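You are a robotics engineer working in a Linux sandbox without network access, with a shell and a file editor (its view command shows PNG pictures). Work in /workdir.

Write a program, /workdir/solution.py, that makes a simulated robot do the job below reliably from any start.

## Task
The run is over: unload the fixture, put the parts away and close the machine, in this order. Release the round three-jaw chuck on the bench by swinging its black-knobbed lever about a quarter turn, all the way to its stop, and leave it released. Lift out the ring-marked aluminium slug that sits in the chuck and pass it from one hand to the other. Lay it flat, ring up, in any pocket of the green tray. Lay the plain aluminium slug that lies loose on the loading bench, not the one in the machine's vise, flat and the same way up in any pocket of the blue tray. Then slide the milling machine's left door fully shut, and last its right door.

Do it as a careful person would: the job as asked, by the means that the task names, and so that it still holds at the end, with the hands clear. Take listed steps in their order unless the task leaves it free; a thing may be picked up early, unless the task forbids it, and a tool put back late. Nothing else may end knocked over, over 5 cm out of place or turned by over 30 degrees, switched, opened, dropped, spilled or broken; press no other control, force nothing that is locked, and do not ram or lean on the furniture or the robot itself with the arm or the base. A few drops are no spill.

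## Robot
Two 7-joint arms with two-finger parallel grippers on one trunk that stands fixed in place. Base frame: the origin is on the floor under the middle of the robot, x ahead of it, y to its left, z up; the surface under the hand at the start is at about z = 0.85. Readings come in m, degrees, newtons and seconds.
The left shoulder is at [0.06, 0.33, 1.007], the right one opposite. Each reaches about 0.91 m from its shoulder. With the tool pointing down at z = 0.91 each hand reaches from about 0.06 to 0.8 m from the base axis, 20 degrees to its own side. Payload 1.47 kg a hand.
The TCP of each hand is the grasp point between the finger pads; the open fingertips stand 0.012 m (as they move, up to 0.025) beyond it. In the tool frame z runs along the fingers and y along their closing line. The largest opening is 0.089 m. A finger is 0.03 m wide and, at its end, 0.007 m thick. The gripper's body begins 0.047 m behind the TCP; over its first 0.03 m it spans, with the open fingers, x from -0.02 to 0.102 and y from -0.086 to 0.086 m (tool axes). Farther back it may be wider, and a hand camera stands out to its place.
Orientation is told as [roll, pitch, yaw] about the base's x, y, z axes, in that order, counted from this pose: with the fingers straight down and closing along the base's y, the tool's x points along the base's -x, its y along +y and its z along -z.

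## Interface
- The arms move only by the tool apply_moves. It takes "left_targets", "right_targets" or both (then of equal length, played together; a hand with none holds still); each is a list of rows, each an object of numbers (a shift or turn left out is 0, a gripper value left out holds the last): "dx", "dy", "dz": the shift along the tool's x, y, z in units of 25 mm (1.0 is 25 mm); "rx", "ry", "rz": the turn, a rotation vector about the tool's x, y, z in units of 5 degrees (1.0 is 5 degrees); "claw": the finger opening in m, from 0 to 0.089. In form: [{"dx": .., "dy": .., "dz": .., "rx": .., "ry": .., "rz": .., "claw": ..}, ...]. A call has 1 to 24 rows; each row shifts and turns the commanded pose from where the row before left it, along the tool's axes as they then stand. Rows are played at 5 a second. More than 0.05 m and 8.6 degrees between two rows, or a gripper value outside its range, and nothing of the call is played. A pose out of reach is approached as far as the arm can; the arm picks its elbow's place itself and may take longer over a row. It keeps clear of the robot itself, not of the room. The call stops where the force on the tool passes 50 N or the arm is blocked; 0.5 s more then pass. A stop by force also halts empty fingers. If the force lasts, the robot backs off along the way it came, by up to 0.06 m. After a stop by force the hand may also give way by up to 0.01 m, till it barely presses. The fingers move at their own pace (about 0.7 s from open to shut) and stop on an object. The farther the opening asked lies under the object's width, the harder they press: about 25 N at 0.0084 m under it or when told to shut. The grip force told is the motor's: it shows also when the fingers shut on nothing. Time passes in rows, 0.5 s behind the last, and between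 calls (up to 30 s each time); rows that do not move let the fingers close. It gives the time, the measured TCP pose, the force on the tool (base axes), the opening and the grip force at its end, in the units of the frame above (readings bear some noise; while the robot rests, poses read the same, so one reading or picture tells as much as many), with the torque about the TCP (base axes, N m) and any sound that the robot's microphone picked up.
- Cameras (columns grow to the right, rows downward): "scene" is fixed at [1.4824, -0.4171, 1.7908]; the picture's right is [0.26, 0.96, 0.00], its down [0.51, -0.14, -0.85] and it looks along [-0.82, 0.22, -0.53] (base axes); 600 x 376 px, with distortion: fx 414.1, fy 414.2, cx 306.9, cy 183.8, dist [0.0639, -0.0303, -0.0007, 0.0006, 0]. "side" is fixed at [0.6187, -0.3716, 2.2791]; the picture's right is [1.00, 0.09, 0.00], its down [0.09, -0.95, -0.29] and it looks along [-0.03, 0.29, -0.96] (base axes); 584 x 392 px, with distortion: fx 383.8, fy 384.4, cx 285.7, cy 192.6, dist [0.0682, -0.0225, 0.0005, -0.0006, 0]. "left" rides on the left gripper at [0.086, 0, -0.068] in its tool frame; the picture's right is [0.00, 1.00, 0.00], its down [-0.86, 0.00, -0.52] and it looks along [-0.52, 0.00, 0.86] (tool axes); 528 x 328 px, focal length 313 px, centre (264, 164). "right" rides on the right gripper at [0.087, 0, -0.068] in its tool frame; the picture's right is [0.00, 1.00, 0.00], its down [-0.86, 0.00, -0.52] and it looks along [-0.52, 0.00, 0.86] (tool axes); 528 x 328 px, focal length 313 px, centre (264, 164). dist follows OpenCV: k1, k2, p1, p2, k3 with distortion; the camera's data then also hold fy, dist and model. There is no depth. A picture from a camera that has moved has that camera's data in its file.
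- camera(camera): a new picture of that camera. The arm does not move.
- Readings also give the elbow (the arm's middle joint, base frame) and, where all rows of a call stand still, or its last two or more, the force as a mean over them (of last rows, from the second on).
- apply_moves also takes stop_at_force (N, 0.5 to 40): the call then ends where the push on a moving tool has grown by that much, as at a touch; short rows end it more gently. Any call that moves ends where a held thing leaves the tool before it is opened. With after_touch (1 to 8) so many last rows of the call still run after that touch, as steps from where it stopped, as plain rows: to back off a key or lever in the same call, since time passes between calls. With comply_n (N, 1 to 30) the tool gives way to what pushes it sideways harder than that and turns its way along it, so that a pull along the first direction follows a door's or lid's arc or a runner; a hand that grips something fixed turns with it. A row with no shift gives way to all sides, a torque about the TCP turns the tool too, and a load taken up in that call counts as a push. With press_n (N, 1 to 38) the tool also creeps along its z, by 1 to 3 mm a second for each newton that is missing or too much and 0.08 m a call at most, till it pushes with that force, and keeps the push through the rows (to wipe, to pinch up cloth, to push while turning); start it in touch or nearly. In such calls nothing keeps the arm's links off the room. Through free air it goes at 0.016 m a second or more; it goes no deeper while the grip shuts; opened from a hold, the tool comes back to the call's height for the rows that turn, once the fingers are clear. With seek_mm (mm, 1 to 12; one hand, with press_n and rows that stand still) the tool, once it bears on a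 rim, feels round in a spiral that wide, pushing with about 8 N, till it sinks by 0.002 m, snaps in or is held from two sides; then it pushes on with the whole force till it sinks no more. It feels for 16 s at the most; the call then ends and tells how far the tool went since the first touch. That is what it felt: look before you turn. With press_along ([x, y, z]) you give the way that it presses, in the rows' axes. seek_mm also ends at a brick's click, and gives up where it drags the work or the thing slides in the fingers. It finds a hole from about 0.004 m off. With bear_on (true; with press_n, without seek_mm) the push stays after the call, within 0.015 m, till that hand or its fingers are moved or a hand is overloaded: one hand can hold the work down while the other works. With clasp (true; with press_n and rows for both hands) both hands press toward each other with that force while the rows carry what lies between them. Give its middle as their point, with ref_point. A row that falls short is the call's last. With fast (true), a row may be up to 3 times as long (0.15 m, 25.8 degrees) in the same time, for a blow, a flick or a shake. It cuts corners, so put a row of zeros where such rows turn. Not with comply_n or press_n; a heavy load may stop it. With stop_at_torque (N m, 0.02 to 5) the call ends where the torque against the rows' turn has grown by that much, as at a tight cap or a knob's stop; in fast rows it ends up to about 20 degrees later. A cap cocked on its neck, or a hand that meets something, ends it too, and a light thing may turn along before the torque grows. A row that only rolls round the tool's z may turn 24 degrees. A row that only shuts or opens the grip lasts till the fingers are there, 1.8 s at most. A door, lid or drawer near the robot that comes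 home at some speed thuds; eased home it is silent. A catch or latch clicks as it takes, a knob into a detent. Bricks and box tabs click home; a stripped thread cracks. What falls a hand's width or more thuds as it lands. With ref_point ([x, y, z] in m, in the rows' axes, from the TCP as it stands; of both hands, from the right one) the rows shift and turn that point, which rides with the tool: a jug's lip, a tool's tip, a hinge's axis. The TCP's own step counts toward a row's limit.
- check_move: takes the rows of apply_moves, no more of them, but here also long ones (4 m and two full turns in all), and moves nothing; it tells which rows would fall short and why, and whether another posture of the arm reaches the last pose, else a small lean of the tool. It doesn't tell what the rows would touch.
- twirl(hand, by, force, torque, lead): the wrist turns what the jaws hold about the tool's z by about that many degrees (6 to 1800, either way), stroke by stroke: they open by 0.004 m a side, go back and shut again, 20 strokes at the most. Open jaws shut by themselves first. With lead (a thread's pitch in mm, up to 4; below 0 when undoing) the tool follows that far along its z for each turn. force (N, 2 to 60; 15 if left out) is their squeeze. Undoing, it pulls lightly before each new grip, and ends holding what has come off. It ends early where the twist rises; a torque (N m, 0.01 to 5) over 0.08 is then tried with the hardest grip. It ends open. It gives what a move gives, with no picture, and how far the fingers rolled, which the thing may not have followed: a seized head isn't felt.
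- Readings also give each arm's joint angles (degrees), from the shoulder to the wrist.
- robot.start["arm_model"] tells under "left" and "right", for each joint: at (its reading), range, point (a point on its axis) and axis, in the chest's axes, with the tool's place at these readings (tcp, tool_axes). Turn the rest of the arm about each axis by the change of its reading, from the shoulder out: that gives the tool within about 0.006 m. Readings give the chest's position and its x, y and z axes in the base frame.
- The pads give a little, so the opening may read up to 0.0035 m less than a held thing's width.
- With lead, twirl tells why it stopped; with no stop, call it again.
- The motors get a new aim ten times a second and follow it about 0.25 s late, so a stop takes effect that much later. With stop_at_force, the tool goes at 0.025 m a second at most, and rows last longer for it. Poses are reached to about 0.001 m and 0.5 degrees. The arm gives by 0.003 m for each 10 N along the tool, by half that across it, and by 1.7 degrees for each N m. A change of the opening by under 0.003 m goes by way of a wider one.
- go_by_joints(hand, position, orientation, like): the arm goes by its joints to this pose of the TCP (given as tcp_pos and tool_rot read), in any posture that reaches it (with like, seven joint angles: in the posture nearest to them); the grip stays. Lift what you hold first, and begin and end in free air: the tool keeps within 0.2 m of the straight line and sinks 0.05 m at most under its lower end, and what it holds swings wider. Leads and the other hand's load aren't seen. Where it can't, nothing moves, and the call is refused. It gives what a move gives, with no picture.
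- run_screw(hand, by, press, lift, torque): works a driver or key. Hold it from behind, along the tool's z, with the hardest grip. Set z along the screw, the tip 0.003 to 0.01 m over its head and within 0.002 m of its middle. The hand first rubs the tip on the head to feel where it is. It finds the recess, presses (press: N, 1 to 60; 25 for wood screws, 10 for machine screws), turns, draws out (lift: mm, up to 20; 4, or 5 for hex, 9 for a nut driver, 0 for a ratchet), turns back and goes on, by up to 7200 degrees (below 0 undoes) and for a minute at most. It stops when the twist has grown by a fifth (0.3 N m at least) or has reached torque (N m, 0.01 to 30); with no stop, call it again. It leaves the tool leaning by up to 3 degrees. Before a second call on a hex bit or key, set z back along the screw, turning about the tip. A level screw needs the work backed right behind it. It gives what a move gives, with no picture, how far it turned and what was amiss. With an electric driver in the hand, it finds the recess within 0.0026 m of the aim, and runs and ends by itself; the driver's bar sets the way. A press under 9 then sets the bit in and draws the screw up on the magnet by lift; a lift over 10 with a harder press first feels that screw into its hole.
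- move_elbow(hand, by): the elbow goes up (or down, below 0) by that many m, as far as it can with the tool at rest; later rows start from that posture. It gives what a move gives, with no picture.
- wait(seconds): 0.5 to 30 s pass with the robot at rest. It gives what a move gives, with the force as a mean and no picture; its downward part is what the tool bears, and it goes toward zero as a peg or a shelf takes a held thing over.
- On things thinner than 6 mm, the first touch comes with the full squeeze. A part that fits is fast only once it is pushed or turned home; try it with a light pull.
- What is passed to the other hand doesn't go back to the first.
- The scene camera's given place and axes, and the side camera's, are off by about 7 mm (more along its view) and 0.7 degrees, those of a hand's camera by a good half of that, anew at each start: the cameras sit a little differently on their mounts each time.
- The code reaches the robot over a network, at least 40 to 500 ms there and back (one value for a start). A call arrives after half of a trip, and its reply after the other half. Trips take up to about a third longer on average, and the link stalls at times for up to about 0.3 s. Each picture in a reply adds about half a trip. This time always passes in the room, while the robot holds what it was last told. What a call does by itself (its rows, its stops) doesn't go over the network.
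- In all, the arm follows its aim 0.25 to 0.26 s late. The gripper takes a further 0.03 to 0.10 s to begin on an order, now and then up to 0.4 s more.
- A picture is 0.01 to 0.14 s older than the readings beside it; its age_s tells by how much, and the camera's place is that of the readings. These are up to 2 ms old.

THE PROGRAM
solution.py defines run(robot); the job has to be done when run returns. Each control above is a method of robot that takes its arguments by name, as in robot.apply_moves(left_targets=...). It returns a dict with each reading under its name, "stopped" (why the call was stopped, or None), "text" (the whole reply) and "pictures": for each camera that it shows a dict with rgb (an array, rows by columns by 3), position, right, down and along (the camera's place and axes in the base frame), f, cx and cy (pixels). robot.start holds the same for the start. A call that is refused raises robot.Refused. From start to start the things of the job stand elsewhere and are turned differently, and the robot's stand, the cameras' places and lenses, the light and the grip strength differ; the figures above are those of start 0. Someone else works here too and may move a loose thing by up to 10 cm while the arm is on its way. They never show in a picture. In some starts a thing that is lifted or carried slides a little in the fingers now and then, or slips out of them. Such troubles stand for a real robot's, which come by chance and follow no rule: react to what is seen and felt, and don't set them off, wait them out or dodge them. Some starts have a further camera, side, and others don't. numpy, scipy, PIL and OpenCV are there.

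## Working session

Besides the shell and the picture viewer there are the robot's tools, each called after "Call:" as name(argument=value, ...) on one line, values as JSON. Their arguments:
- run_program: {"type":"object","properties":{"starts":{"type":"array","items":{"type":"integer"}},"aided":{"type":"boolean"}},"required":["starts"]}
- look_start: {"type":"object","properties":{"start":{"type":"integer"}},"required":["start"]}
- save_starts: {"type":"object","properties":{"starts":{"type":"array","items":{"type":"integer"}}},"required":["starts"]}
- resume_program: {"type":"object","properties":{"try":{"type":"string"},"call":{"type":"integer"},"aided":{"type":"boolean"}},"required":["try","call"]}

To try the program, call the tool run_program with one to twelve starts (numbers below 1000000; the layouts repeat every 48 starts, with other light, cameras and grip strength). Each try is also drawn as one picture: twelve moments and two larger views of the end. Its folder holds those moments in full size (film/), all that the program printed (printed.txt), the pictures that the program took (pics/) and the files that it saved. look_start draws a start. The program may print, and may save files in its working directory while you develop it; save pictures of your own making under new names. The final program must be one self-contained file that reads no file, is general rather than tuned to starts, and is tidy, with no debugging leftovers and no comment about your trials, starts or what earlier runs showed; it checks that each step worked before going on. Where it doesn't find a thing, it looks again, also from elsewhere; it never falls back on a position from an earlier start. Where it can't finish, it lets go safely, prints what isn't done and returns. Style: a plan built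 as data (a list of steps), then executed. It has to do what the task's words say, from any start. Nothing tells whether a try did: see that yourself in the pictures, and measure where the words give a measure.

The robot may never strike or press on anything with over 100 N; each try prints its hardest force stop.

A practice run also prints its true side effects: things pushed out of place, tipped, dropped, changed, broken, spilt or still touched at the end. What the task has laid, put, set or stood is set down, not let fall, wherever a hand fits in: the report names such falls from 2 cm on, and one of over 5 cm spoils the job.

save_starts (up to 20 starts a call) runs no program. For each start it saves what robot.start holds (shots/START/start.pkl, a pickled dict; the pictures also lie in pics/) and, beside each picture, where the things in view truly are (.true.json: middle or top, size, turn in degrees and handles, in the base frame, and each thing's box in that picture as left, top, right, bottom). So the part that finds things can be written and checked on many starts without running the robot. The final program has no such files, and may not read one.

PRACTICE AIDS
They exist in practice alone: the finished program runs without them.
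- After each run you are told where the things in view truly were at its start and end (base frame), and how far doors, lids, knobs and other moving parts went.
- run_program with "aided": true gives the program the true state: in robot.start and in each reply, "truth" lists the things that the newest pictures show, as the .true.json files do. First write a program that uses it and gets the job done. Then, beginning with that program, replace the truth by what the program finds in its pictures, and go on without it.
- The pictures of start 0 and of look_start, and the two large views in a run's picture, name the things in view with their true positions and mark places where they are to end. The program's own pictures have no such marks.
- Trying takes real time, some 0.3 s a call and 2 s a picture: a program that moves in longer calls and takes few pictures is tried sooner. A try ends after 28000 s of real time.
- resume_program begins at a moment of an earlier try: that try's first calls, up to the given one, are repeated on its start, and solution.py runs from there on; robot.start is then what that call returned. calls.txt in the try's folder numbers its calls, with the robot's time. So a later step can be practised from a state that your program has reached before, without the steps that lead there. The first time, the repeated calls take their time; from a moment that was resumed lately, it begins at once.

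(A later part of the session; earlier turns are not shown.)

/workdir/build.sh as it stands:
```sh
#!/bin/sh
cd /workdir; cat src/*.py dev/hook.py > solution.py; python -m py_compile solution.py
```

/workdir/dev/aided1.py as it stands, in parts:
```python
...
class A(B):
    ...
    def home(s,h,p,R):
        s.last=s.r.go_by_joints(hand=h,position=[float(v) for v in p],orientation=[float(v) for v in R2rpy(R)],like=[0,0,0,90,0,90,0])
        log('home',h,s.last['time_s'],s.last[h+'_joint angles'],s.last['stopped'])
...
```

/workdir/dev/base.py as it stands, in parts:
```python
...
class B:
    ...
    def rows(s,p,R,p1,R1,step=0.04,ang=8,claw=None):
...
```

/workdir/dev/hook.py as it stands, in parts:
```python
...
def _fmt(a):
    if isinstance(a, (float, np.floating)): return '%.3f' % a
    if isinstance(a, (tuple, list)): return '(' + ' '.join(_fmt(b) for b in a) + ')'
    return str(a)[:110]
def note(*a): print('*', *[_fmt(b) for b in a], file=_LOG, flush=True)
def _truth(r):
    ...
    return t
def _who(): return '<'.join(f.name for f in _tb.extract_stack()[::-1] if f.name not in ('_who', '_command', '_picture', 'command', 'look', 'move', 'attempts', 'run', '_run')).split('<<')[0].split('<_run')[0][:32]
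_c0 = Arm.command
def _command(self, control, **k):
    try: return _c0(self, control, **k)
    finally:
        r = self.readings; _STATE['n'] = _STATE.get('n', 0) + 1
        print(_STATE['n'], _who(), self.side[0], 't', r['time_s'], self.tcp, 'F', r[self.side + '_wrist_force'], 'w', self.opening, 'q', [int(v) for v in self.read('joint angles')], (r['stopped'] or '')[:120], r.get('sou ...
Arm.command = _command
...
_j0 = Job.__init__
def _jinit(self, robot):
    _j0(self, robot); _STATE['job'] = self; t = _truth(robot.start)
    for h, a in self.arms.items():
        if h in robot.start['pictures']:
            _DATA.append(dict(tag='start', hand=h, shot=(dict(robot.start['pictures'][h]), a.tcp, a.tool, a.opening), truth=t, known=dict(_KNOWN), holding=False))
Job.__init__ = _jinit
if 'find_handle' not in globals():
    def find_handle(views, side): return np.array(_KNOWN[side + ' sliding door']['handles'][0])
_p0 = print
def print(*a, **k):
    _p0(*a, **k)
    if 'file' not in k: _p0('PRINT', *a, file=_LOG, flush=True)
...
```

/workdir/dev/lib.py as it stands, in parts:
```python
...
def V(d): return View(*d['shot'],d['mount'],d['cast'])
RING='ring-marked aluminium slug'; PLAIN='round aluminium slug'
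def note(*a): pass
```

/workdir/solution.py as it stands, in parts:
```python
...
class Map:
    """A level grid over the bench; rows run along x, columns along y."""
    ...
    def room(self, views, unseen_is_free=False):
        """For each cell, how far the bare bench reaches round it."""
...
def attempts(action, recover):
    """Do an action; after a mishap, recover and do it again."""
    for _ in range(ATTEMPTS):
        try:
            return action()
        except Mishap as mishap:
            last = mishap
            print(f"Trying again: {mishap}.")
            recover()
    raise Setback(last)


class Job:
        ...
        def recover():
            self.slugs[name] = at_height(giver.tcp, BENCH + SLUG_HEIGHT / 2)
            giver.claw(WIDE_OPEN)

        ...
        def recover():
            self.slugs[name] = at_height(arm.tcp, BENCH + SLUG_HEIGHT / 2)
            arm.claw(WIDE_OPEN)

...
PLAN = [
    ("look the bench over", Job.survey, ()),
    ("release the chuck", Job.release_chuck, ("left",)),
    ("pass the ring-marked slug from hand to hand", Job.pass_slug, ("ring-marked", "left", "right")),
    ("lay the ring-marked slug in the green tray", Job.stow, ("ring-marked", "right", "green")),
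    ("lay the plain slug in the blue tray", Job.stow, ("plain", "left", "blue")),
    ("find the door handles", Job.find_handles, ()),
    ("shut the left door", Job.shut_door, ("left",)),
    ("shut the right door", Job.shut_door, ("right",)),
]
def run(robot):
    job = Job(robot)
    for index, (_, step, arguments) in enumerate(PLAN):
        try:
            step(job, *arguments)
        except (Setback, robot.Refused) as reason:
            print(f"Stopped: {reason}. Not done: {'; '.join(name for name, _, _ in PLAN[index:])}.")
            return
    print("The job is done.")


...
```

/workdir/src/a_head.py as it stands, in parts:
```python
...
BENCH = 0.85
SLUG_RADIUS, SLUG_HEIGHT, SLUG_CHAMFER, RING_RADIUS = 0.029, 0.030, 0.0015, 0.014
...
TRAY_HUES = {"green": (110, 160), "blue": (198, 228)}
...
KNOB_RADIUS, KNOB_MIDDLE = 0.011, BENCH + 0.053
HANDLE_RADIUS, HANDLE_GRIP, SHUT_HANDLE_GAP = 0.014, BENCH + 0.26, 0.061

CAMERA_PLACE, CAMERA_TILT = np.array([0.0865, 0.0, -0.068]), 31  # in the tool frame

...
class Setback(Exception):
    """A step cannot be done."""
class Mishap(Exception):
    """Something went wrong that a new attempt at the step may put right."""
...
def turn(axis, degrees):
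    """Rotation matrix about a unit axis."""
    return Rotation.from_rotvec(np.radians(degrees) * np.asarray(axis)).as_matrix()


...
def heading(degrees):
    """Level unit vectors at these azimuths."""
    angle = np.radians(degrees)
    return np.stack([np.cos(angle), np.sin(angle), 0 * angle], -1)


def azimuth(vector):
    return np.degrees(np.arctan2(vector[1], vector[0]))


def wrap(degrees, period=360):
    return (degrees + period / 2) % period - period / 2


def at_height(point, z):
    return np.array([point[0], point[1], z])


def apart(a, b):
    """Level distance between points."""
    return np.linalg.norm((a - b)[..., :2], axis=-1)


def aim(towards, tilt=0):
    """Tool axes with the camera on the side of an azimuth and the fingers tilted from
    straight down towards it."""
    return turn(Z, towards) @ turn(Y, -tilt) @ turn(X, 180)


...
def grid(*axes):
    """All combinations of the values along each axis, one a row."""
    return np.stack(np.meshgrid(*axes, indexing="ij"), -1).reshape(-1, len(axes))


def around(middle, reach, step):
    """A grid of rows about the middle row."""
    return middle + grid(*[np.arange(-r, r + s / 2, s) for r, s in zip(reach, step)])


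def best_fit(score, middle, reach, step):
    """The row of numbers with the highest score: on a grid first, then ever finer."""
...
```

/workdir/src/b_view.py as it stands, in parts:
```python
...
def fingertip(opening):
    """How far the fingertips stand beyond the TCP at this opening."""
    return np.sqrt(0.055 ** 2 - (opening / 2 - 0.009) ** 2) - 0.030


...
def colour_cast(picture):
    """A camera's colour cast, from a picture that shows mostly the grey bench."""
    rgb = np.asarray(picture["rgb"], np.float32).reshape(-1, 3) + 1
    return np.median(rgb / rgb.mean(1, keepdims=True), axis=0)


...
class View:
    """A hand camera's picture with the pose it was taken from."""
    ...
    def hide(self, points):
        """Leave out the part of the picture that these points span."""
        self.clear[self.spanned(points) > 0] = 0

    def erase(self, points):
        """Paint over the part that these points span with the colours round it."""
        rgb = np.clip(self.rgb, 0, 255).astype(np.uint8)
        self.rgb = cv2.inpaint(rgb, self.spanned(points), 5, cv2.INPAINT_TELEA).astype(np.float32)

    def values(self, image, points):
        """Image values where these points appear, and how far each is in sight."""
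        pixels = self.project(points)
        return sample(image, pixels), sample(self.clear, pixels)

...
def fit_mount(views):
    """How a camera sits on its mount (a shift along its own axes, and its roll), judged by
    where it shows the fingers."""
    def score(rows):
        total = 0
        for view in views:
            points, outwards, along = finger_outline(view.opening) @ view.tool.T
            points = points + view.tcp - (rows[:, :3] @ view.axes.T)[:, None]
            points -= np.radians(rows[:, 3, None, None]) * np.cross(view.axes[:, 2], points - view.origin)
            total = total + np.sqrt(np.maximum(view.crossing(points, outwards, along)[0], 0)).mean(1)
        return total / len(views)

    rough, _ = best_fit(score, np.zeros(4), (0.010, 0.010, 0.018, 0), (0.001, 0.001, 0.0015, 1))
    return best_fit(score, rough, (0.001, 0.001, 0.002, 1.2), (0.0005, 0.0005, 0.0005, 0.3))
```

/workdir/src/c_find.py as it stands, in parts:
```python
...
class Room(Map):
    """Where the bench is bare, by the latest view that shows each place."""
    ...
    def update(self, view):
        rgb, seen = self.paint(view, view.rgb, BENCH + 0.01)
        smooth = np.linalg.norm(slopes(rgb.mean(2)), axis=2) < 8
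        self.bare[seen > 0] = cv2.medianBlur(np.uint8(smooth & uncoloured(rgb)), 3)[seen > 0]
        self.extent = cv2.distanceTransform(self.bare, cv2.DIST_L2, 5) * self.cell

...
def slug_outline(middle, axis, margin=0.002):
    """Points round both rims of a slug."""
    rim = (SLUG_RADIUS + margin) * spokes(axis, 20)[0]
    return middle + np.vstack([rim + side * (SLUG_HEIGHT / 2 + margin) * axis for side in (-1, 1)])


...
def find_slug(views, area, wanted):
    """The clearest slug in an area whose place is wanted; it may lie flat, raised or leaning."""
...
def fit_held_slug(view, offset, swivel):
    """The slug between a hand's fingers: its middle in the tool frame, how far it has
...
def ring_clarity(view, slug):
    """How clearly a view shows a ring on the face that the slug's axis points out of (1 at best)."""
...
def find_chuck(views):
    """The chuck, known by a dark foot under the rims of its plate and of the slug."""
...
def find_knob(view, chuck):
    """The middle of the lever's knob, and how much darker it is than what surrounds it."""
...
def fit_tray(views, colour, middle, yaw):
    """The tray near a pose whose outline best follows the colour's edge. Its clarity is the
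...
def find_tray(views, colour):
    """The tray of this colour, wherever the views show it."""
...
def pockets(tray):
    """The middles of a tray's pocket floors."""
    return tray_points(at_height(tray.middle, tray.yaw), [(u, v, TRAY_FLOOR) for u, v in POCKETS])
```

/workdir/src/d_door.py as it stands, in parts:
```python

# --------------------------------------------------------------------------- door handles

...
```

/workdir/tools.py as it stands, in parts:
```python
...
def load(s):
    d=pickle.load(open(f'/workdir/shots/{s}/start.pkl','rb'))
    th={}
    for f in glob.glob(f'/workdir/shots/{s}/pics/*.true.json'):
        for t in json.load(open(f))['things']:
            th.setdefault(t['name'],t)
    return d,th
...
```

```bash
cd /workdir && cat > src/e_arm.py <<'E'


# --------------------------------------------------------------------------- arms

WIDE_OPEN = 0.088
CARRY_HEIGHT = BENCH + 0.125  # of the TCP; a held slug then clears what lies on the bench
TOOL_AT_ZERO = np.diag([-1.0, 1.0, -1.0])


class Arm:
    """One arm: its readings, its kinematics, its moves and its camera."""

    def __init__(self, robot, side, readings):
        self.robot, self.side, self.readings = robot, side, readings
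        self.sign = 1 if side == "left" else -1
        self.home = np.array([0.37, 0.34 * self.sign, 1.22]), aim(0, CAMERA_TILT)
        self.squeezing = False
        self.load, self.offset, self.swivel = None, np.zeros(3), 0.0  # the held part and its pose in the hand
        self.mount, self.cast = np.zeros(4), colour_cast(robot.start["pictures"][side])
        model = robot.start["arm_model"][side]
        chest, origin = np.array(robot.start["chest axes"]).T, np.array(robot.start["chest position"])
        self.model_joints, self.limits = np.array(model["at"]), np.array(model["range"], float)
        self.joint_points = np.array(model["point"]) @ chest.T + origin
        self.joint_axes = np.array(model["axis"]) @ chest.T
        self.model_tcp = chest @ model["tcp"] + origin
        self.model_tool = chest @ np.array(model["tool_axes"]).T
        self.shoulder = self.joint_points[0]

    # ----- readings

    def read(self, name):
        return np.array(self.readings[f"{self.side}_{name}"], float)

    @property
    def tcp(self):
        return self.read("tcp_pos")

    @property
    def tool(self):
        return Rotation.from_euler("xyz", self.read("tool_rot"), degrees=True).as_matrix() @ TOOL_AT_ZERO

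    @property
    def opening(self):
        return float(self.read("gripper_width"))

    @property
    def holding(self):
        return self.load is not None and self.pinches(SLUG_RADIUS)

    @property
    def parked(self):
        return np.linalg.norm(self.tcp - self.home[0]) < 0.01

    def pinches(self, radius):
        return abs(self.opening - 2 * radius) < 0.005

    # ----- kinematics

    def outward(self, place):
        """The azimuth from the shoulder to a place."""
        return azimuth(place - self.shoulder)

    def forward(self, joints):
        """TCP, tool axes, and each joint's point and axis at these joint angles."""
        turns = Rotation.from_rotvec(self.joint_axes * np.radians(joints - self.model_joints)[:, None]).as_matrix()
        spin, shift, points, axes = np.eye(3), np.zeros(3), [], []
        for matrix, point, axis in zip(turns, self.joint_points, self.joint_axes):
            points.append(spin @ point + shift)
            axes.append(spin @ axis)
            shift, spin = shift + spin @ (point - matrix @ point), spin @ matrix
        return spin @ self.model_tcp + shift, spin @ self.model_tool, np.array(points), np.array(axes)

    def posture(self, tcp, tool):
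        """Joint angles that reach a pose with the elbow up and a little bent and the forearm
        rolled by less than a quarter turn, or None."""
        low, high = self.limits[:, 0] + 5, self.limits[:, 1] - 5
        low[3], low[4], high[4] = 32, -95, 95
        for wrist in (60, -40):
            joints = np.array([-self.sign * self.outward(tcp), 20, 0, 90, 0, wrist, 0])
            for _ in range(30):
                place, axes, points, directions = self.forward(joints)
                error = np.r_[tcp - place, 0.3 * Rotation.from_matrix(tool @ axes.T).as_rotvec()]
                if np.linalg.norm(error) < 0.0005:
                    return joints
                jacobian = np.vstack([np.cross(directions, place - points).T, 0.3 * directions.T])
                jacobian[:, 2] = 0
                change = jacobian.T @ np.linalg.solve(jacobian @ jacobian.T + 2e-4 * np.eye(6), error)
                joints = np.clip(joints + np.degrees(change) * min(1, 0.4 / np.abs(change).max()), low, high)
        return None

    def reaches(self, tcp, tool):
        """Whether the arm reaches a pose near the bench, and the same at carrying height."""
        return all(self.posture(place, tool) is not None
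                   for place in (at_height(tcp, max(tcp[2], CARRY_HEIGHT)), tcp))

    def bearing(self, middle, frame):
        """The pose that has the held slug at a place, upright in a frame whose x is the camera's side."""
        tool = frame @ aim(0, -self.swivel)
        return middle - tool @ self.offset, tool

    # ----- moves

    def command(self, control, **arguments):
        """Call a control of the robot and keep track of the load; tell why it was stopped, if it was."""
        try:
            self.readings.update(getattr(self.robot, control)(**arguments))
        except self.robot.Refused as reason:
            raise Mishap(f"a move of the {self.side} hand was refused ({reason})") from reason
        if self.holding:
            self.load.place = self.tcp + self.tool @ self.offset
        elif self.load:
            lost, self.load = self.load, None
            lost.place = (lost.place + self.tcp) / 2
            raise Mishap(f"the {lost.name} left the {self.side} hand")
        return self.readings["stopped"]

    def move(self, *poses, step=0.03, **options):
        """Straight lines through poses (TCP, tool axes); tell whether they were stopped."""
        rows, (tcp, tool) = [], (self.tcp, self.tool)
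        for goal, goal_tool in poses:
            spin = Rotation.from_matrix(tool.T @ goal_tool).as_rotvec()
            count = int(np.ceil(max(np.linalg.norm(goal - tcp) / step, np.degrees(np.linalg.norm(spin)) / 8, 1)))
            for index in range(count):
                axes = tool @ Rotation.from_rotvec(spin * index / count).as_matrix()
                numbers = np.r_[axes.T @ (goal - tcp) / 0.025, np.degrees(spin) / 5] / count
                rows.append(dict(zip(("dx", "dy", "dz", "rx", "ry", "rz"), numbers.tolist())))
            tcp, tool = goal, goal_tool
        return any(self.command("apply_moves", **{f"{self.side}_targets": rows[first:first + 24]}, **options)
                   for first in range(0, len(rows), 24))

    def go(self, tcp, tool, **options):
        """A straight move that has to arrive."""
        if self.move((tcp, tool), **options):
            raise Mishap(f"the {self.side} hand was stopped on its way")
        if np.linalg.norm(self.tcp - tcp) > 0.012:
            raise Mishap(f"the {self.side} hand fell short")

    def lower(self, z):
        """Slowly down towards this height until something is touched; tell whether it was."""
        return self.move((at_height(self.tcp, z), self.tool), step=0.0035, stop_at_force=4)

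    def rise(self):
        if self.tcp[2] < CARRY_HEIGHT - 0.005:
            self.move((at_height(self.tcp, CARRY_HEIGHT), self.tool), step=0.02)

    def travel(self, tcp, tool, splits=3):
        """Through free air by the joints, in hops that stay close to the straight line."""
        goal, start, here = self.posture(tcp, tool), self.read("joint angles"), self.tcp
        if goal is None:
            raise Mishap(f"the {self.side} hand cannot reach {np.round(tcp, 2)}")
        shares = np.linspace(0, 1, 9)[:, None]
        path = np.array([self.forward(joints)[0] for joints in start + shares * (goal - start)])
        bulge = np.linalg.norm(path - (here + shares * (tcp - here)), axis=1).max()
        if splits and (bulge > (0.025 if self.load else 0.06) or path[:, 2].min() < min(here[2], tcp[2]) - 0.012):
            half = Rotation.from_rotvec(Rotation.from_matrix(self.tool.T @ tool).as_rotvec() / 2).as_matrix()
            if self.posture((here + tcp) / 2, self.tool @ half) is not None:
                self.travel((here + tcp) / 2, self.tool @ half, splits - 1)
                return self.travel(tcp, tool, splits - 1)
        angles = Rotation.from_matrix(tool @ TOOL_AT_ZERO).as_euler("xyz", degrees=True)
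        if self.command("go_by_joints", hand=self.side, position=tcp.tolist(), orientation=angles.tolist(),
                        like=goal.tolist()):
            raise Mishap(f"the {self.side} hand was stopped on its way")

    def withdraw(self):
        """Let go and back out the way the fingers point."""
        self.release()
        if self.move((self.tcp - 0.06 * self.tool[:, 2], self.tool), stop_at_force=12):
            raise Mishap(f"the {self.side} hand was stopped while backing out")
        self.rise()

    def park(self):
        if not self.parked:
            self.travel(*self.home)

    # ----- fingers

    def claw(self, opening):
        self.squeezing = opening == 0
        if abs(self.opening - opening) > 0.002:
            self.command("apply_moves", **{f"{self.side}_targets": [{"claw": min(opening, WIDE_OPEN)}]})

    def grip(self, name, radius):
        """Shut the fingers on a round thing."""
        self.claw(0)
        if not self.pinches(radius):
            raise Mishap(f"the {self.side} hand did not get hold of the {name}")

    def release(self):
        self.load = None
        if self.squeezing:
            self.claw(self.opening + 0.014)

    # ----- camera

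    def picture(self):
        """A new picture with the latest pose, as View takes them."""
        return self.robot.camera(camera=self.side)["pictures"][self.side], self.tcp, self.tool, self.opening

    def view(self, shot):
        return View(*shot, self.mount, self.cast)

    def look(self):
        return self.view(self.picture())

    def look_down(self, place):
        """Take a picture from straight above a place, or as near to that as is in easy reach."""
        towards = self.outward(place)
        spot = self.shoulder + np.clip(apart(place, self.shoulder), 0.25, 0.72) * heading(towards)
        tool = aim(towards, CAMERA_TILT)
        self.travel(at_height(spot, BENCH + 0.32) - tool @ CAMERA_PLACE, tool)
        self.claw(WIDE_OPEN)
        return self.look()

    def look_at_load(self):
        """Measure how the slug lies in the fingers; give the view with the slug left out."""
        view = self.look()
        offset, swivel, clarity = fit_held_slug(view, self.offset, self.swivel)
        note("held", self.tcp + self.tool @ offset, "offset", offset, swivel, clarity)
        if clarity < SLUG_SEEN:
            raise Mishap(f"the {self.load.name} cannot be made out in the {self.side} hand")
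        self.offset, self.swivel, self.load.place = offset, swivel, self.tcp + self.tool @ offset
        view.hide(slug_outline(self.load.place, self.tool @ turn(Y, swivel) @ Z))
        return view
E
python - <<'E'
s=open('/workdir/src/a_head.py').read()
s=s.replace('''CAMERA_PLACE, CAMERA_TILT =''','''# The least clarity at which each thing counts as seen.
SLUG_SEEN, RING_SEEN, CHUCK_SEEN, KNOB_SEEN, TRAY_SEEN, HANDLE_SEEN = 0.65, 0.5, 0.45, 0.6, 0.8, 0.2

CAMERA_PLACE, CAMERA_TILT =''')
open('/workdir/src/a_head.py','w').write(s)
E
cat > src/f_job.py <<'E'


# --------------------------------------------------------------------------- the job

ATTEMPTS = 8
TILTS = (-35, 68)  # between these the hand's body stays off the bench
# The slug's middle in the tool frame, for each way of gripping it.
SHALLOW_GRIP = np.array([0, 0, 0.021])    # leaves the fingertips above a tray's rim
DEEP_GRIP = np.array([-0.006, 0, 0.012])  # keeps the fingers off the chuck's jaws
SIDE_GRIP = np.array([-0.001, 0, 0.012])
# Points of the open hand in the tool frame: fingertips, knuckles, body and camera.
HAND = np.array([(0, side * y, z) for side in (-1, 1) for y, z in ((0.048, 0.012), (0.068, -0.022), (0.07, -0.05))]
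                + [(0, 0, -0.06), (0, 0, -0.13), CAMERA_PLACE])
WORK_SPOTS = around(np.array([0.52, 0, 0]), (0.2, 0.32, 0), (0.01, 0.01, 1))  # in front of both arms
LOOKOUTS = grid((0.38, 0.62), (-0.15, 0.15, 0.42), [0.0])  # for the left arm


class Part:
    """A slug of the job, with the place where it is believed to be."""

    def __init__(self, name, ringed):
        self.name, self.ringed, self.place = name, ringed, None


def cheapest(options, feasible, what):
    """Of options that each begin with their cost, the rest of the cheapest feasible one."""
    for _, *option in sorted(options, key=lambda option: option[0])[:400]:
        if feasible(*option):
            return option
    raise Setback(f"there is no {what} within reach")


class Job:
    def __init__(self, robot):
        self.readings = dict(robot.start)
        self.arms = {side: Arm(robot, side, self.readings) for side in ("left", "right")}
        self.parts = {"ring-marked": Part("ring-marked slug", True), "plain": Part("plain slug", False)}
        self.room = Room()
        self.chuck, self.clamped, self.seam = None, None, None
        self.trays, self.handles = {}, {}
        self.snags = []  # slug places and azimuths at which the fingers met something

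    # ----- looking

    def survey(self):
        """Learn how the cameras sit, and get a first idea of where things are."""
        views = []
        shots = {arm: [arm.picture()] for arm in self.arms.values()}
        for arm in self.arms.values():
            arm.park()
            shots[arm].append(arm.picture())
            arm.mount = fit_mount([arm.view(shot) for shot in shots[arm]])
            views += [arm.view(shot) for shot in shots[arm]]
        for view in views:
            self.room.update(view)
        self.chuck = find_chuck(views)
        self.trays = {colour: find_tray(views, colour) for colour in TRAY_HUES}
        plain = find_slug(views, Map(), lambda places: apart(places, self.chuck.middle) > 0.1)
        self.parts["plain"].place = plain.middle
        note("survey", self.chuck, self.trays, plain)

    def look_down(self, arm, place):
        view = arm.look_down(place)
        self.room.update(view)
        return view

    def search(self, arm, name, near, find, least):
        """Find a thing from straight above. Where it is not seen, look from elsewhere."""
        for place in [near, *sorted(LOOKOUTS * (1, arm.sign, 1), key=lambda lookout: apart(lookout, near))]:
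            view = self.look_down(arm, place)
            found = find(view)
            note("search", name, found)
            if found.clarity > least and apart(found.middle, place) > 0.06:
                view = self.look_down(arm, found.middle)
                found = find(view)
                note("search again", name, found)
            if found.clarity > least:
                return found, view
        raise Setback(f"the {name} is nowhere to be seen")

    def shows_ring(self, arm, slug, view):
        """Whether a slug's face bears the ring; against glare, a second look is taken from above."""
        note("ring", ring_clarity(view, slug))
        return ring_clarity(view, slug) > RING_SEEN or ring_clarity(arm.look_down(slug.middle), slug) > RING_SEEN

    # ----- chuck

    def release_chuck(self, side):
        """Swing the lever by its knob, loosely held, until its stop is felt."""
        arm = self.arms[side]
        self.chuck, view = self.search(arm, "chuck", self.chuck.middle, lambda view: find_chuck([view]), CHUCK_SEEN)
        pivot = self.parts["ring-marked"].place = self.chuck.middle

        def locate_knob(view):
            place, contrast = find_knob(view, self.chuck)
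            note("knob", place, contrast)
            if contrast < KNOB_SEEN:
                place, contrast = find_knob(arm.look_down((place + pivot) / 2), self.chuck)
            if contrast < KNOB_SEEN:
                raise Mishap("the lever's knob is not to be seen")
            return place

        knob = locate_knob(view)
        midway = arm.outward(pivot) + 45
        lead = midway + wrap(azimuth(knob - pivot) - midway, 180)
        arm.travel(at_height(knob, CARRY_HEIGHT), aim(lead))
        arm.claw(0.05)
        knob = locate_knob(arm.look())
        start, radius = azimuth(knob - pivot), apart(knob, pivot)
        self.clamped = start if self.clamped is None else self.clamped

        def arc(*angles):
            return [(at_height(pivot + radius * heading(start - angle), KNOB_MIDDLE + 0.012), aim(lead - angle))
                    for angle in angles]

        arm.go(at_height(knob, CARRY_HEIGHT), aim(lead))
        arm.claw(0.05)
        arm.go(*arc(0)[0], stop_at_force=8)
        arm.claw(2 * KNOB_RADIUS + 0.005)
        stopped = (arm.move(*arc(*range(5, 81, 5)), stop_at_force=20)
                   or arm.move(*arc(*np.arange(81, 115, 1.5)), stop_at_force=12))
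        felt = azimuth(arm.tcp - pivot)
        arm.claw(0.05)
        arm.withdraw()
        seen = azimuth(locate_knob(arm.look()) - pivot)
        note("swing", wrap(self.clamped - felt), wrap(self.clamped - seen), stopped)
        if not stopped or wrap(self.clamped - seen) < 75 or abs(wrap(seen - felt)) > 6:
            raise Mishap("the lever is not at its stop")

    # ----- taking and laying slugs

    def crowding(self, tcps, tool):
        """How far the low parts of an open hand would stand over things on the bench."""
        points = tcps[..., None, :] + HAND @ tool.T
        return (self.room.lack(points, 0.02) * np.clip((BENCH + 0.08 - points[..., 2]) / 0.06, 0, 1)).max(-1)

    def locate(self, arm, part):
        """Find a slug from above and then from close by. Its axis points out of the face that belongs up."""
        other, = (each.place for each in self.parts.values() if each is not part)

        def wanted(places):
            return apart(places, other) > min(0.13, apart(part.place, other) / 2)

        slug, above = self.search(arm, part.name, part.place,
                                  lambda view: find_slug([view], Map(view.origin[:2], (0.24, 0.24)), wanted), SLUG_SEEN)
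        part.place = slug.middle
        above.erase(slug_outline(slug.middle, slug.axis, 0.004))
        self.room.update(above)
        tools = [(tilt, aim(arm.outward(slug.middle), tilt)) for tilt in (0, 15, 30, 45)]
        hover, tool = cheapest([(tilt, slug.middle - 0.11 * tool[:, 2] / -tool[2, 2], tool) for tilt, tool in tools],
                               arm.reaches, f"place above the {part.name}")
        arm.travel(hover, tool)
        close = arm.look()
        slug = find_slug([close], Map(slug.middle[:2], (0.06, 0.06)), lambda places: apart(places, part.place) < 0.025)
        note("located", part.name, slug)
        if slug.clarity < SLUG_SEEN:
            raise Mishap(f"the {part.name} is no longer where it was seen")
        part.place = slug.middle
        if part.ringed and not self.shows_ring(arm, slug, close):
            return slug._replace(axis=-slug.axis)
        return slug

    def choose_grip(self, arm, slug):
        """A hand pose across a slug's diameter: as square to it as can be, clear of other things."""
        seated = np.linalg.norm(slug.middle - self.chuck.middle) < 0.008
        outward, options = arm.outward(slug.middle), []
        for aside, tilt in grid(np.arange(-90, 91, 5), np.arange(TILTS[0], TILTS[1] - 5, 5)):
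            towards = outward + aside
            tool = aim(towards, tilt)
            down = -slug.axis @ tool
            if abs(down[1]) > 0.1 or seated and abs(wrap(towards - self.chuck.jaw, 120)) > 2.5:
                continue
            swivel = np.degrees(np.arctan2(down[0], down[2]))
            tcp = slug.middle - tool @ (DEEP_GRIP if seated or abs(swivel) > 10 else SHALLOW_GRIP)
            lowest = tcp[2] + fingertip(2 * SLUG_RADIUS) * tool[2, 2] - 0.015 * abs(tool[2, 0])
            tcp += max(BENCH + 0.006 - lowest, 0) * Z
            snagged = sum(apart(place, slug.middle) < 0.015 and abs(wrap(towards - failed, 180)) < 35
                          for place, failed in self.snags)
            cost = abs(swivel) / 5 + abs(aside) / 90 + self.crowding(tcp, tool) / 0.005 + 4 * snagged
            options.append((cost, tcp, tool, towards, swivel))
        return cheapest(options, lambda tcp, tool, *_: arm.reaches(tcp, tool), "way to grip the slug")

    def take(self, arm, part):
        """Pick a slug up so that it hangs level and the right way up under an upright hand."""
        slug = self.locate(arm, part)
        tcp, tool, towards, swivel = self.choose_grip(arm, slug)
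        note("grip", tcp, towards - arm.outward(tcp), swivel, self.crowding(tcp, tool))
        arm.travel(at_height(tcp, max(CARRY_HEIGHT, tcp[2] + 0.06)), tool)
        if arm.move((tcp, tool), stop_at_force=6):
            self.snags.append((slug.middle, towards))
            raise Mishap(f"the fingers met something on their way to the {part.name}")
        arm.grip(part.name, SLUG_RADIUS)
        arm.load, arm.offset, arm.swivel = part, (slug.middle - tcp) @ tool * (1, 0, 1), swivel
        arm.go(tcp + 0.02 * Z, tool, stop_at_force=15)
        arm.rise()
        arm.look_at_load()
        if abs(arm.swivel) > 12:
            raise Mishap(f"the {part.name} has to be set down and gripped anew")

    def set_down(self, arm):
        """Lay the held slug on bare bench close by, as nearly the right way up as the hand can bring it."""
        quarter = 90 * np.sign(arm.swivel) if abs(arm.swivel) > 110 else 0
        tilt = np.clip(quarter - arm.swivel, *TILTS)
        here, facing = arm.load.place, azimuth(arm.tool[:, 1]) + 90
        spots, options = WORK_SPOTS + (BENCH + SLUG_RADIUS) * Z, []
        for extra, tool in ((0, aim(facing, tilt)), (0.05, aim(arm.outward(here), tilt))):
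            tcps = spots - tool @ arm.offset
            costs = extra + apart(spots, here) + 20 * (self.room.lack(spots, 0.055) + self.crowding(tcps, tool))
            options += zip(costs, spots, tcps, itertools.repeat(tool))
        _, tcp, tool = cheapest(options, lambda spot, tcp, tool: arm.reaches(spot, aim(arm.outward(spot)))
                                and arm.reaches(tcp, tool), "bare spot for the slug")
        note("set down", tcp, tilt)
        if apart(tcp, arm.tcp) < 0.03 and np.allclose(tool, arm.tool, atol=0.2):
            arm.go(at_height(tcp, arm.tcp[2]), tool)
        else:
            arm.rise()
            arm.travel(at_height(tcp, CARRY_HEIGHT), tool)
        if not arm.lower(BENCH):
            raise Mishap("no bench was felt under the slug")
        arm.withdraw()

    def clear_hands(self):
        """Back the hands out, set down what they hold, and park them."""
        for arm in sorted(self.arms.values(), key=lambda arm: arm.holding):
            if arm.holding:
                self.set_down(arm)
            elif not arm.parked and (arm.squeezing or arm.tcp[2] < CARRY_HEIGHT - 0.005 or arm.tcp[0] > 0.75):
                arm.withdraw()
        for arm in self.arms.values():
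            arm.park()

    def meeting_place(self, giver, taker, near):
        """A bare spot that both hands reach, the frame in which the slug is offered there,
        and the axes of the hand that takes it from the side."""
        spots, options = WORK_SPOTS + (BENCH + 0.07) * Z, []
        for yaw in (-25, -15, -5, 5):
            frame = turn(Z, yaw * giver.sign) @ turn(X, -30 * giver.sign)
            taking = frame @ aim(98 * giver.sign, 100)
            lack = np.max([self.room.lack(spots - behind * taking[:, 2], need)
                           for behind, need in ((0, 0.09), (0.075, 0.08), (0.14, 0.06))], axis=0)
            options += [(cost, spot, frame, taking) for cost, spot in zip(lack + 0.05 * apart(spots, near), spots)
                        if apart(spot, taker.shoulder) < 0.69]

        def feasible(spot, frame, taking):
            return (taker.reaches(spot + 0.015 * X, aim(taker.outward(spot)))
                    and giver.posture(spot + 0.015 * X, frame @ aim(0)) is not None
                    and taker.reaches(spot - 0.12 * taking[:, 2], taking))

        return cheapest(options, feasible, "place to pass the slug")

    def pass_slug(self, name, giving, taking):
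        """Lift a slug with one hand and give it to the other, low over bare bench."""
        part, giver, taker = self.parts[name], self.arms[giving], self.arms[taking]
        between = np.array([0.62, 0.05 * taker.sign, 0])
        self.look_down(giver, between)
        self.take(giver, part)
        spot, frame, tool = self.meeting_place(giver, taker, between)
        note("spot", spot, azimuth(frame[:, 0]), self.room.lack(spot, 0.1))
        level = turn(Z, azimuth(frame[:, 0]))
        before = [(gap, *giver.bearing(spot + gap * heading(105 * giver.sign) + 0.04 * Z, level))
                  for gap in np.arange(0.06, 0.3, 0.01)]
        giver.travel(*cheapest(before, giver.reaches, "way to the other hand"))
        taker.travel(spot - 0.12 * tool[:, 2] + 0.03 * Z, tool)
        taker.claw(0.08)
        giver.go(*giver.bearing(spot, frame), step=0.02)
        giver.look_at_load()
        tcp = part.place - tool @ SIDE_GRIP
        taker.go(tcp - 0.06 * tool[:, 2], tool)
        taker.go(tcp, tool, stop_at_force=5)
        taker.grip(part.name, SLUG_RADIUS)
        taker.load, taker.offset, taker.swivel = part, SIDE_GRIP, -100.0
        giver.release()
        if not taker.holding:
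            raise Mishap(f"the {taker.side} hand did not keep the {part.name}")

    def stow(self, name, side, colour):
        """Lay a slug into the nearest pocket of a tray, and see that it lies there."""
        part, arm = self.parts[name], self.arms[side]
        tray, above = self.search(arm, f"{colour} tray", self.trays[colour].middle,
                                  lambda view: find_tray([view], colour), TRAY_SEEN)
        self.trays[colour] = tray
        self.take(arm, part)
        index, floor = cheapest([(apart(floor, part.place), index, floor) for index, floor in enumerate(pockets(tray))],
                                lambda _, floor: arm.reaches(floor + 0.03 * Z, aim(arm.outward(floor))), "pocket")
        frame = turn(Z, arm.outward(floor))
        tcp, tool = arm.bearing(floor - 0.03 * frame[:, 0], frame)
        arm.travel(at_height(tcp, CARRY_HEIGHT), tool)
        tray = fit_tray([above, arm.look_at_load()], colour, tray.middle, tray.yaw)
        note("tray", tray)
        if tray.clarity < TRAY_SEEN:
            raise Mishap(f"the {colour} tray is no longer where it was seen")
        seat = pockets(tray)[index] + SLUG_HEIGHT / 2 * Z
        arm.go(*arm.bearing(seat + 0.03 * Z, frame), step=0.02)
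        arm.look_at_load()
        arm.go(*arm.bearing(seat + 0.02 * Z, frame), stop_at_force=6)
        touched = arm.lower(arm.tcp[2] - 0.035)
        arm.look_at_load()
        note("depth", part.place - seat)
        if not touched or part.place[2] - seat[2] > 0.008:
            raise Mishap(f"the {part.name} does not sink into the pocket")
        arm.withdraw()
        view = arm.look()
        slug = find_slug([view], Map(seat[:2], (0.06, 0.06)), lambda places: apart(places, seat) < 0.025)
        tray = fit_tray([above, view], colour, tray.middle, tray.yaw)
        note("stowed", slug, slug.middle - seat, tray)
        if (slug.clarity < SLUG_SEEN or slug.axis[2] < 1 or abs(slug.middle[2] - seat[2]) > 0.006
                or apart(slug.middle, seat) > 0.01 or part.ringed and not self.shows_ring(arm, slug, view)):
            raise Mishap(f"the {part.name} does not lie as it should")

    # ----- doors

    def locate_handle(self, arm):
        """Look for a door's handle from place after place, until two sightings agree."""
        sightings = []
        for x, y in ((0.58, 0.38), (0.53, 0.33), (0.55, 0.44), (0.58, 0.22), (0.53, 0.12), (0.55, 0.02)):
            views = []
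            for aside in (-1, 0, 1) if arm.tcp[1] * arm.sign < y else (1, 0, -1):
                arm.travel(np.array([x, (y + 0.18 * aside) * arm.sign, 1.2]), aim(-20 * aside * arm.sign, 100))
                views.append(arm.look())
            place, clarity = find_handle(views, (0.88, y * arm.sign), (0.12, 0.2))
            note("handle", place, clarity)
            if clarity > HANDLE_SEEN:
                for earlier in sightings:
                    if apart(earlier, place) < 0.015:
                        return (earlier + place) / 2
                sightings.append(place)
        raise Setback(f"the handle of the {arm.side} door is nowhere to be seen")

    def find_doors(self):
        """Find both handles; the doors meet midway between them."""
        for side, arm in self.arms.items():
            self.handles[side] = self.locate_handle(arm)
            arm.park()
        self.seam = np.mean([handle[1] for handle in self.handles.values()])

    def shut_door(self, side):
        """Slide a door by its handle, loosely held, until its stop is felt where the doors meet."""
        arm = self.arms[side]
        handle = self.handles.pop(side) if side in self.handles else self.locate_handle(arm)
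        inward = -arm.sign * Y
        shut = np.array([handle[0], self.seam, handle[2]]) - SHUT_HANDLE_GAP / 2 * inward

        def pose(place, back=0.0):
            tool = aim(arm.outward(place), 80)
            return place - (0.007 + back) * tool[:, 2], tool

        arm.travel(*pose(handle, 0.14))
        arm.claw(0.065)
        arm.go(*pose(handle, 0.05))
        arm.go(*pose(handle), stop_at_force=8)
        arm.grip("door handle", HANDLE_RADIUS)
        arm.claw(2 * HANDLE_RADIUS + 0.006)
        way = np.linspace(handle, shut - 0.012 * inward, 9)[1:]
        stopped = (arm.move(*map(pose, way), step=0.025, stop_at_force=30)
                   or arm.move(pose(shut + 0.04 * inward), step=0.003, stop_at_force=12))
        arm.grip("door handle", HANDLE_RADIUS)
        reached = arm.tcp + 0.007 * arm.tool[:, 2]
        note("door", side, reached - shut, stopped, arm.read("wrist_force"))
        arm.withdraw()
        arm.go(*pose(reached, 0.2))
        if not stopped or (shut - reached) @ inward > 0.012:
            raise Mishap(f"the {side} door is not fully shut")


PLAN = [
    ("look the bench over", Job.survey, ()),
    ("release the chuck", Job.release_chuck, ("left",)),
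    ("pass the ring-marked slug from hand to hand", Job.pass_slug, ("ring-marked", "left", "right")),
    ("lay the ring-marked slug in the green tray", Job.stow, ("ring-marked", "right", "green")),
    ("lay the plain slug in the blue tray", Job.stow, ("plain", "left", "blue")),
    ("find the door handles", Job.find_doors, ()),
    ("shut the left door", Job.shut_door, ("left",)),
    ("shut the right door", Job.shut_door, ("right",)),
]


def persist(action, recover=lambda: None):
    """Do an action; after a mishap, recover and do it again."""
    for _ in range(ATTEMPTS):
        try:
            return action()
        except Mishap as mishap:
            trouble = str(mishap)
        print(f"Trying again: {trouble}.")
        recover()
    raise Setback(trouble)


def run(robot):
    job = Job(robot)
    to_do = list(PLAN)

    def clear_hands():
        persist(job.clear_hands)

    try:
        for _, step, arguments in PLAN:
            persist(lambda: step(job, *arguments), clear_hands)
            to_do.pop(0)
            clear_hands()
        print("The job is done.")
    except Setback as reason:
        print(f"Stopped: {reason}. Not done: {'; '.join(name for name, _, _ in to_do) or 'clear the hands'}.")
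        try:
            clear_hands()
        except Setback as reason:
            print(f"The hands are not clear: {reason}.")
E
python - <<'E'
s=open('/workdir/src/b_view.py').read()
s=s.replace("    return best_fit(score, rough, (0.001, 0.001, 0.002, 1.2), (0.0005, 0.0005, 0.0005, 0.3))\n","    return best_fit(score, rough, (0.001, 0.001, 0.002, 1.2), (0.0005, 0.0005, 0.0005, 0.3))[0]\n")
open('/workdir/src/b_view.py','w').write(s)
h=open('/workdir/dev/hook.py').read()
h=h.replace("""    _j0(self, robot); _STATE['job'] = self; t = _truth(robot.start)
    for h, a in self.arms.items():
        if h in robot.start['pictures']:
            _DATA.append(dict(tag='start', hand=h, shot=(dict(robot.start['pictures'][h]), a.tcp, a.tool, a.opening), truth=t, known=dict(_KNOWN), holding=False))
""","""    _j0(self, robot); _STATE['job'] = self; t = _truth(robot.start)
""")
h=h.replace("""if 'find_handle' not in globals():
    def find_handle(views, side): return np.array(_KNOWN[side + ' sliding door']['handles'][0])
""","")
h=h.replace("'attempts', 'run', '_run')","'persist', '<lambda>', 'run', '_run')")
h=h.replace("""    if isinstance(a, (tuple, list))""","""    if isinstance(a, dict): return _fmt(list(a.values()))
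    if isinstance(a, (tuple, list))""")
open('/workdir/dev/hook.py','w').write(h)
E
./build.sh; cat > dev/t8.py <<'E'
# IK coverage for the fixed poses
from dev.lib import *
import time,types
d,_=load(0); robot=types.SimpleNamespace(start=d)
arm=Arm(robot,'left',dict(d))
for x, y in ((0.58, 0.38), (0.53, 0.33), (0.55, 0.44), (0.58, 0.22), (0.53, 0.12), (0.55, 0.02)):
    print(x,y,[None if q is None else q.astype(int).tolist() for q in [arm.posture(np.array([x,y+0.18*a,1.2]),aim(-20*a,100)) for a in (-1,0,1)]])
for p in list(LOOKOUTS)+[arm.shoulder+r*X for r in (0.25,0.72)]:
    t=aim(arm.outward(p),31); sp=arm.shoulder+np.clip(apart(p,arm.shoulder),.25,.72)*heading(arm.outward(p)); print(p,arm.posture(at_height(sp,BENCH+.32)-t@CAMERA_PLACE,t))
t0=time.time(); arm.posture(np.array([1.2,0,1]),aim(0)); print(time.time()-t0)
for tilt in (-35,-15,0,15,30,45,60,68):
    ok=[r for r in np.arange(0.1,0.95,0.01) if arm.reaches(at_height(arm.shoulder+r*X,0.88),aim(0,tilt))]
    print(tilt,min(ok),max(ok),len(ok))
E
python -m dev.t8
```

```text
0.58 0.38 [[38, 11, 0, 123, 60, -75, -38], [-11, -5, 0, 147, -13, -62, 8], [-48, 23, 0, 104, -68, -79, 48]]
0.53 0.33 [[48, 11, 0, 122, 68, -82, -42], [0, -16, 0, 158, 0, -61, 0], [-48, 11, 0, 122, -68, -82, 42]]
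0.55 0.44 [[33, 0, 0, 137, 54, -74, -33], [-27, -6, 0, 148, -29, -65, 18], [-55, 29, 0, 94, -73, -84, 54]]
0.58 0.22 [[53, 32, 0, 88, 72, -81, -56], [24, -2, 0, 142, 26, -64, -16], [-30, 5, 0, 132, -53, -72, 33]]
0.53 0.12 [[63, 48, 0, 59, 78, -86, -71], [46, 1, 0, 137, 48, -71, -30], [-16, -10, 0, 151, -39, -68, 23]]
0.55 0.02 [None, [54, 16, 0, 115, 57, -72, -39], [8, -8, 0, 150, -12, -62, 7]]
[ 0.38 -0.15  0.  ] [ 56.31 -10.1    0.   123.57  -0.01  35.53  -0.  ]
[0.38 0.15 0.  ] [ 29.35 -56.31   0.   154.8    0.    50.51  -0.01]
[0.38 0.42 0.  ] [-15.74 -65.43   0.   157.88   0.01  56.55  -0.01]
[ 0.62 -0.15  0.  ] [40.6  17.59  0.   90.26 -0.01 41.15 -0.  ]
[0.62 0.15 0.  ] [ 17.81  -7.94   0.   121.37  -0.01  35.57  -0.  ]
[0.62 0.42 0.  ] [ -9.15 -11.99   0.   125.44  -0.01  35.55  -0.  ]
[0.31 0.33 1.01] [ -0.04 -87.44   0.   161.83   0.01  74.62  -0.03]
[0.78 0.33 1.01] [-0.01 17.59  0.   90.26 -0.01 41.15 -0.  ]
0.011385679244995117
-35 0.1 0.5299999999999998 44
-15 0.11 0.6099999999999998 51
0 0.18999999999999995 0.6799999999999997 50
15 0.2699999999999999 0.7499999999999997 49
30 0.34999999999999987 0.8199999999999996 48
45 0.3899999999999999 0.8599999999999995 48
60 0.4099999999999998 0.8899999999999996 49
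68 0.4199999999999998 0.8899999999999996 48
```

```bash
cd /workdir && python - <<'E'
s=open('src/f_job.py').read()
s=s.replace("""            elif not arm.parked and (arm.squeezing or arm.tcp[2] < CARRY_HEIGHT - 0.005 or arm.tcp[0] > 0.75):""","""            elif not arm.parked:""")
s=s.replace("""        arm.travel(at_height(knob, CARRY_HEIGHT), aim(lead))
        arm.claw(0.05)
""","""        arm.travel(at_height(knob, CARRY_HEIGHT), aim(lead))
""")
s=s.replace(", (0.53, 0.12), (0.55, 0.02)):",", (0.53, 0.12)):")
s=s.replace("""tools = [(tilt, aim(arm.outward(slug.middle), tilt)) for tilt in (0, 15, 30, 45)]
        hover, tool = cheapest([(tilt, slug.middle - 0.11 * tool[:, 2] / -tool[2, 2], tool) for tilt, tool in tools],
                               arm.reaches, f"place above the {part.name}")
        arm.travel(hover, tool)
""","""tools = [aim(arm.outward(slug.middle), tilt) for tilt in (0, -15, 15, 30, 45)]
        hovers = [(rank, slug.middle + 0.11 * tool[:, 2] / tool[2, 2], tool) for rank, tool in enumerate(tools)]
        arm.travel(*cheapest(hovers, arm.reaches, f"place above the {part.name}"))
""")
open('src/f_job.py','w').write(s)
E
./build.sh
```

```text
(no output)
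```

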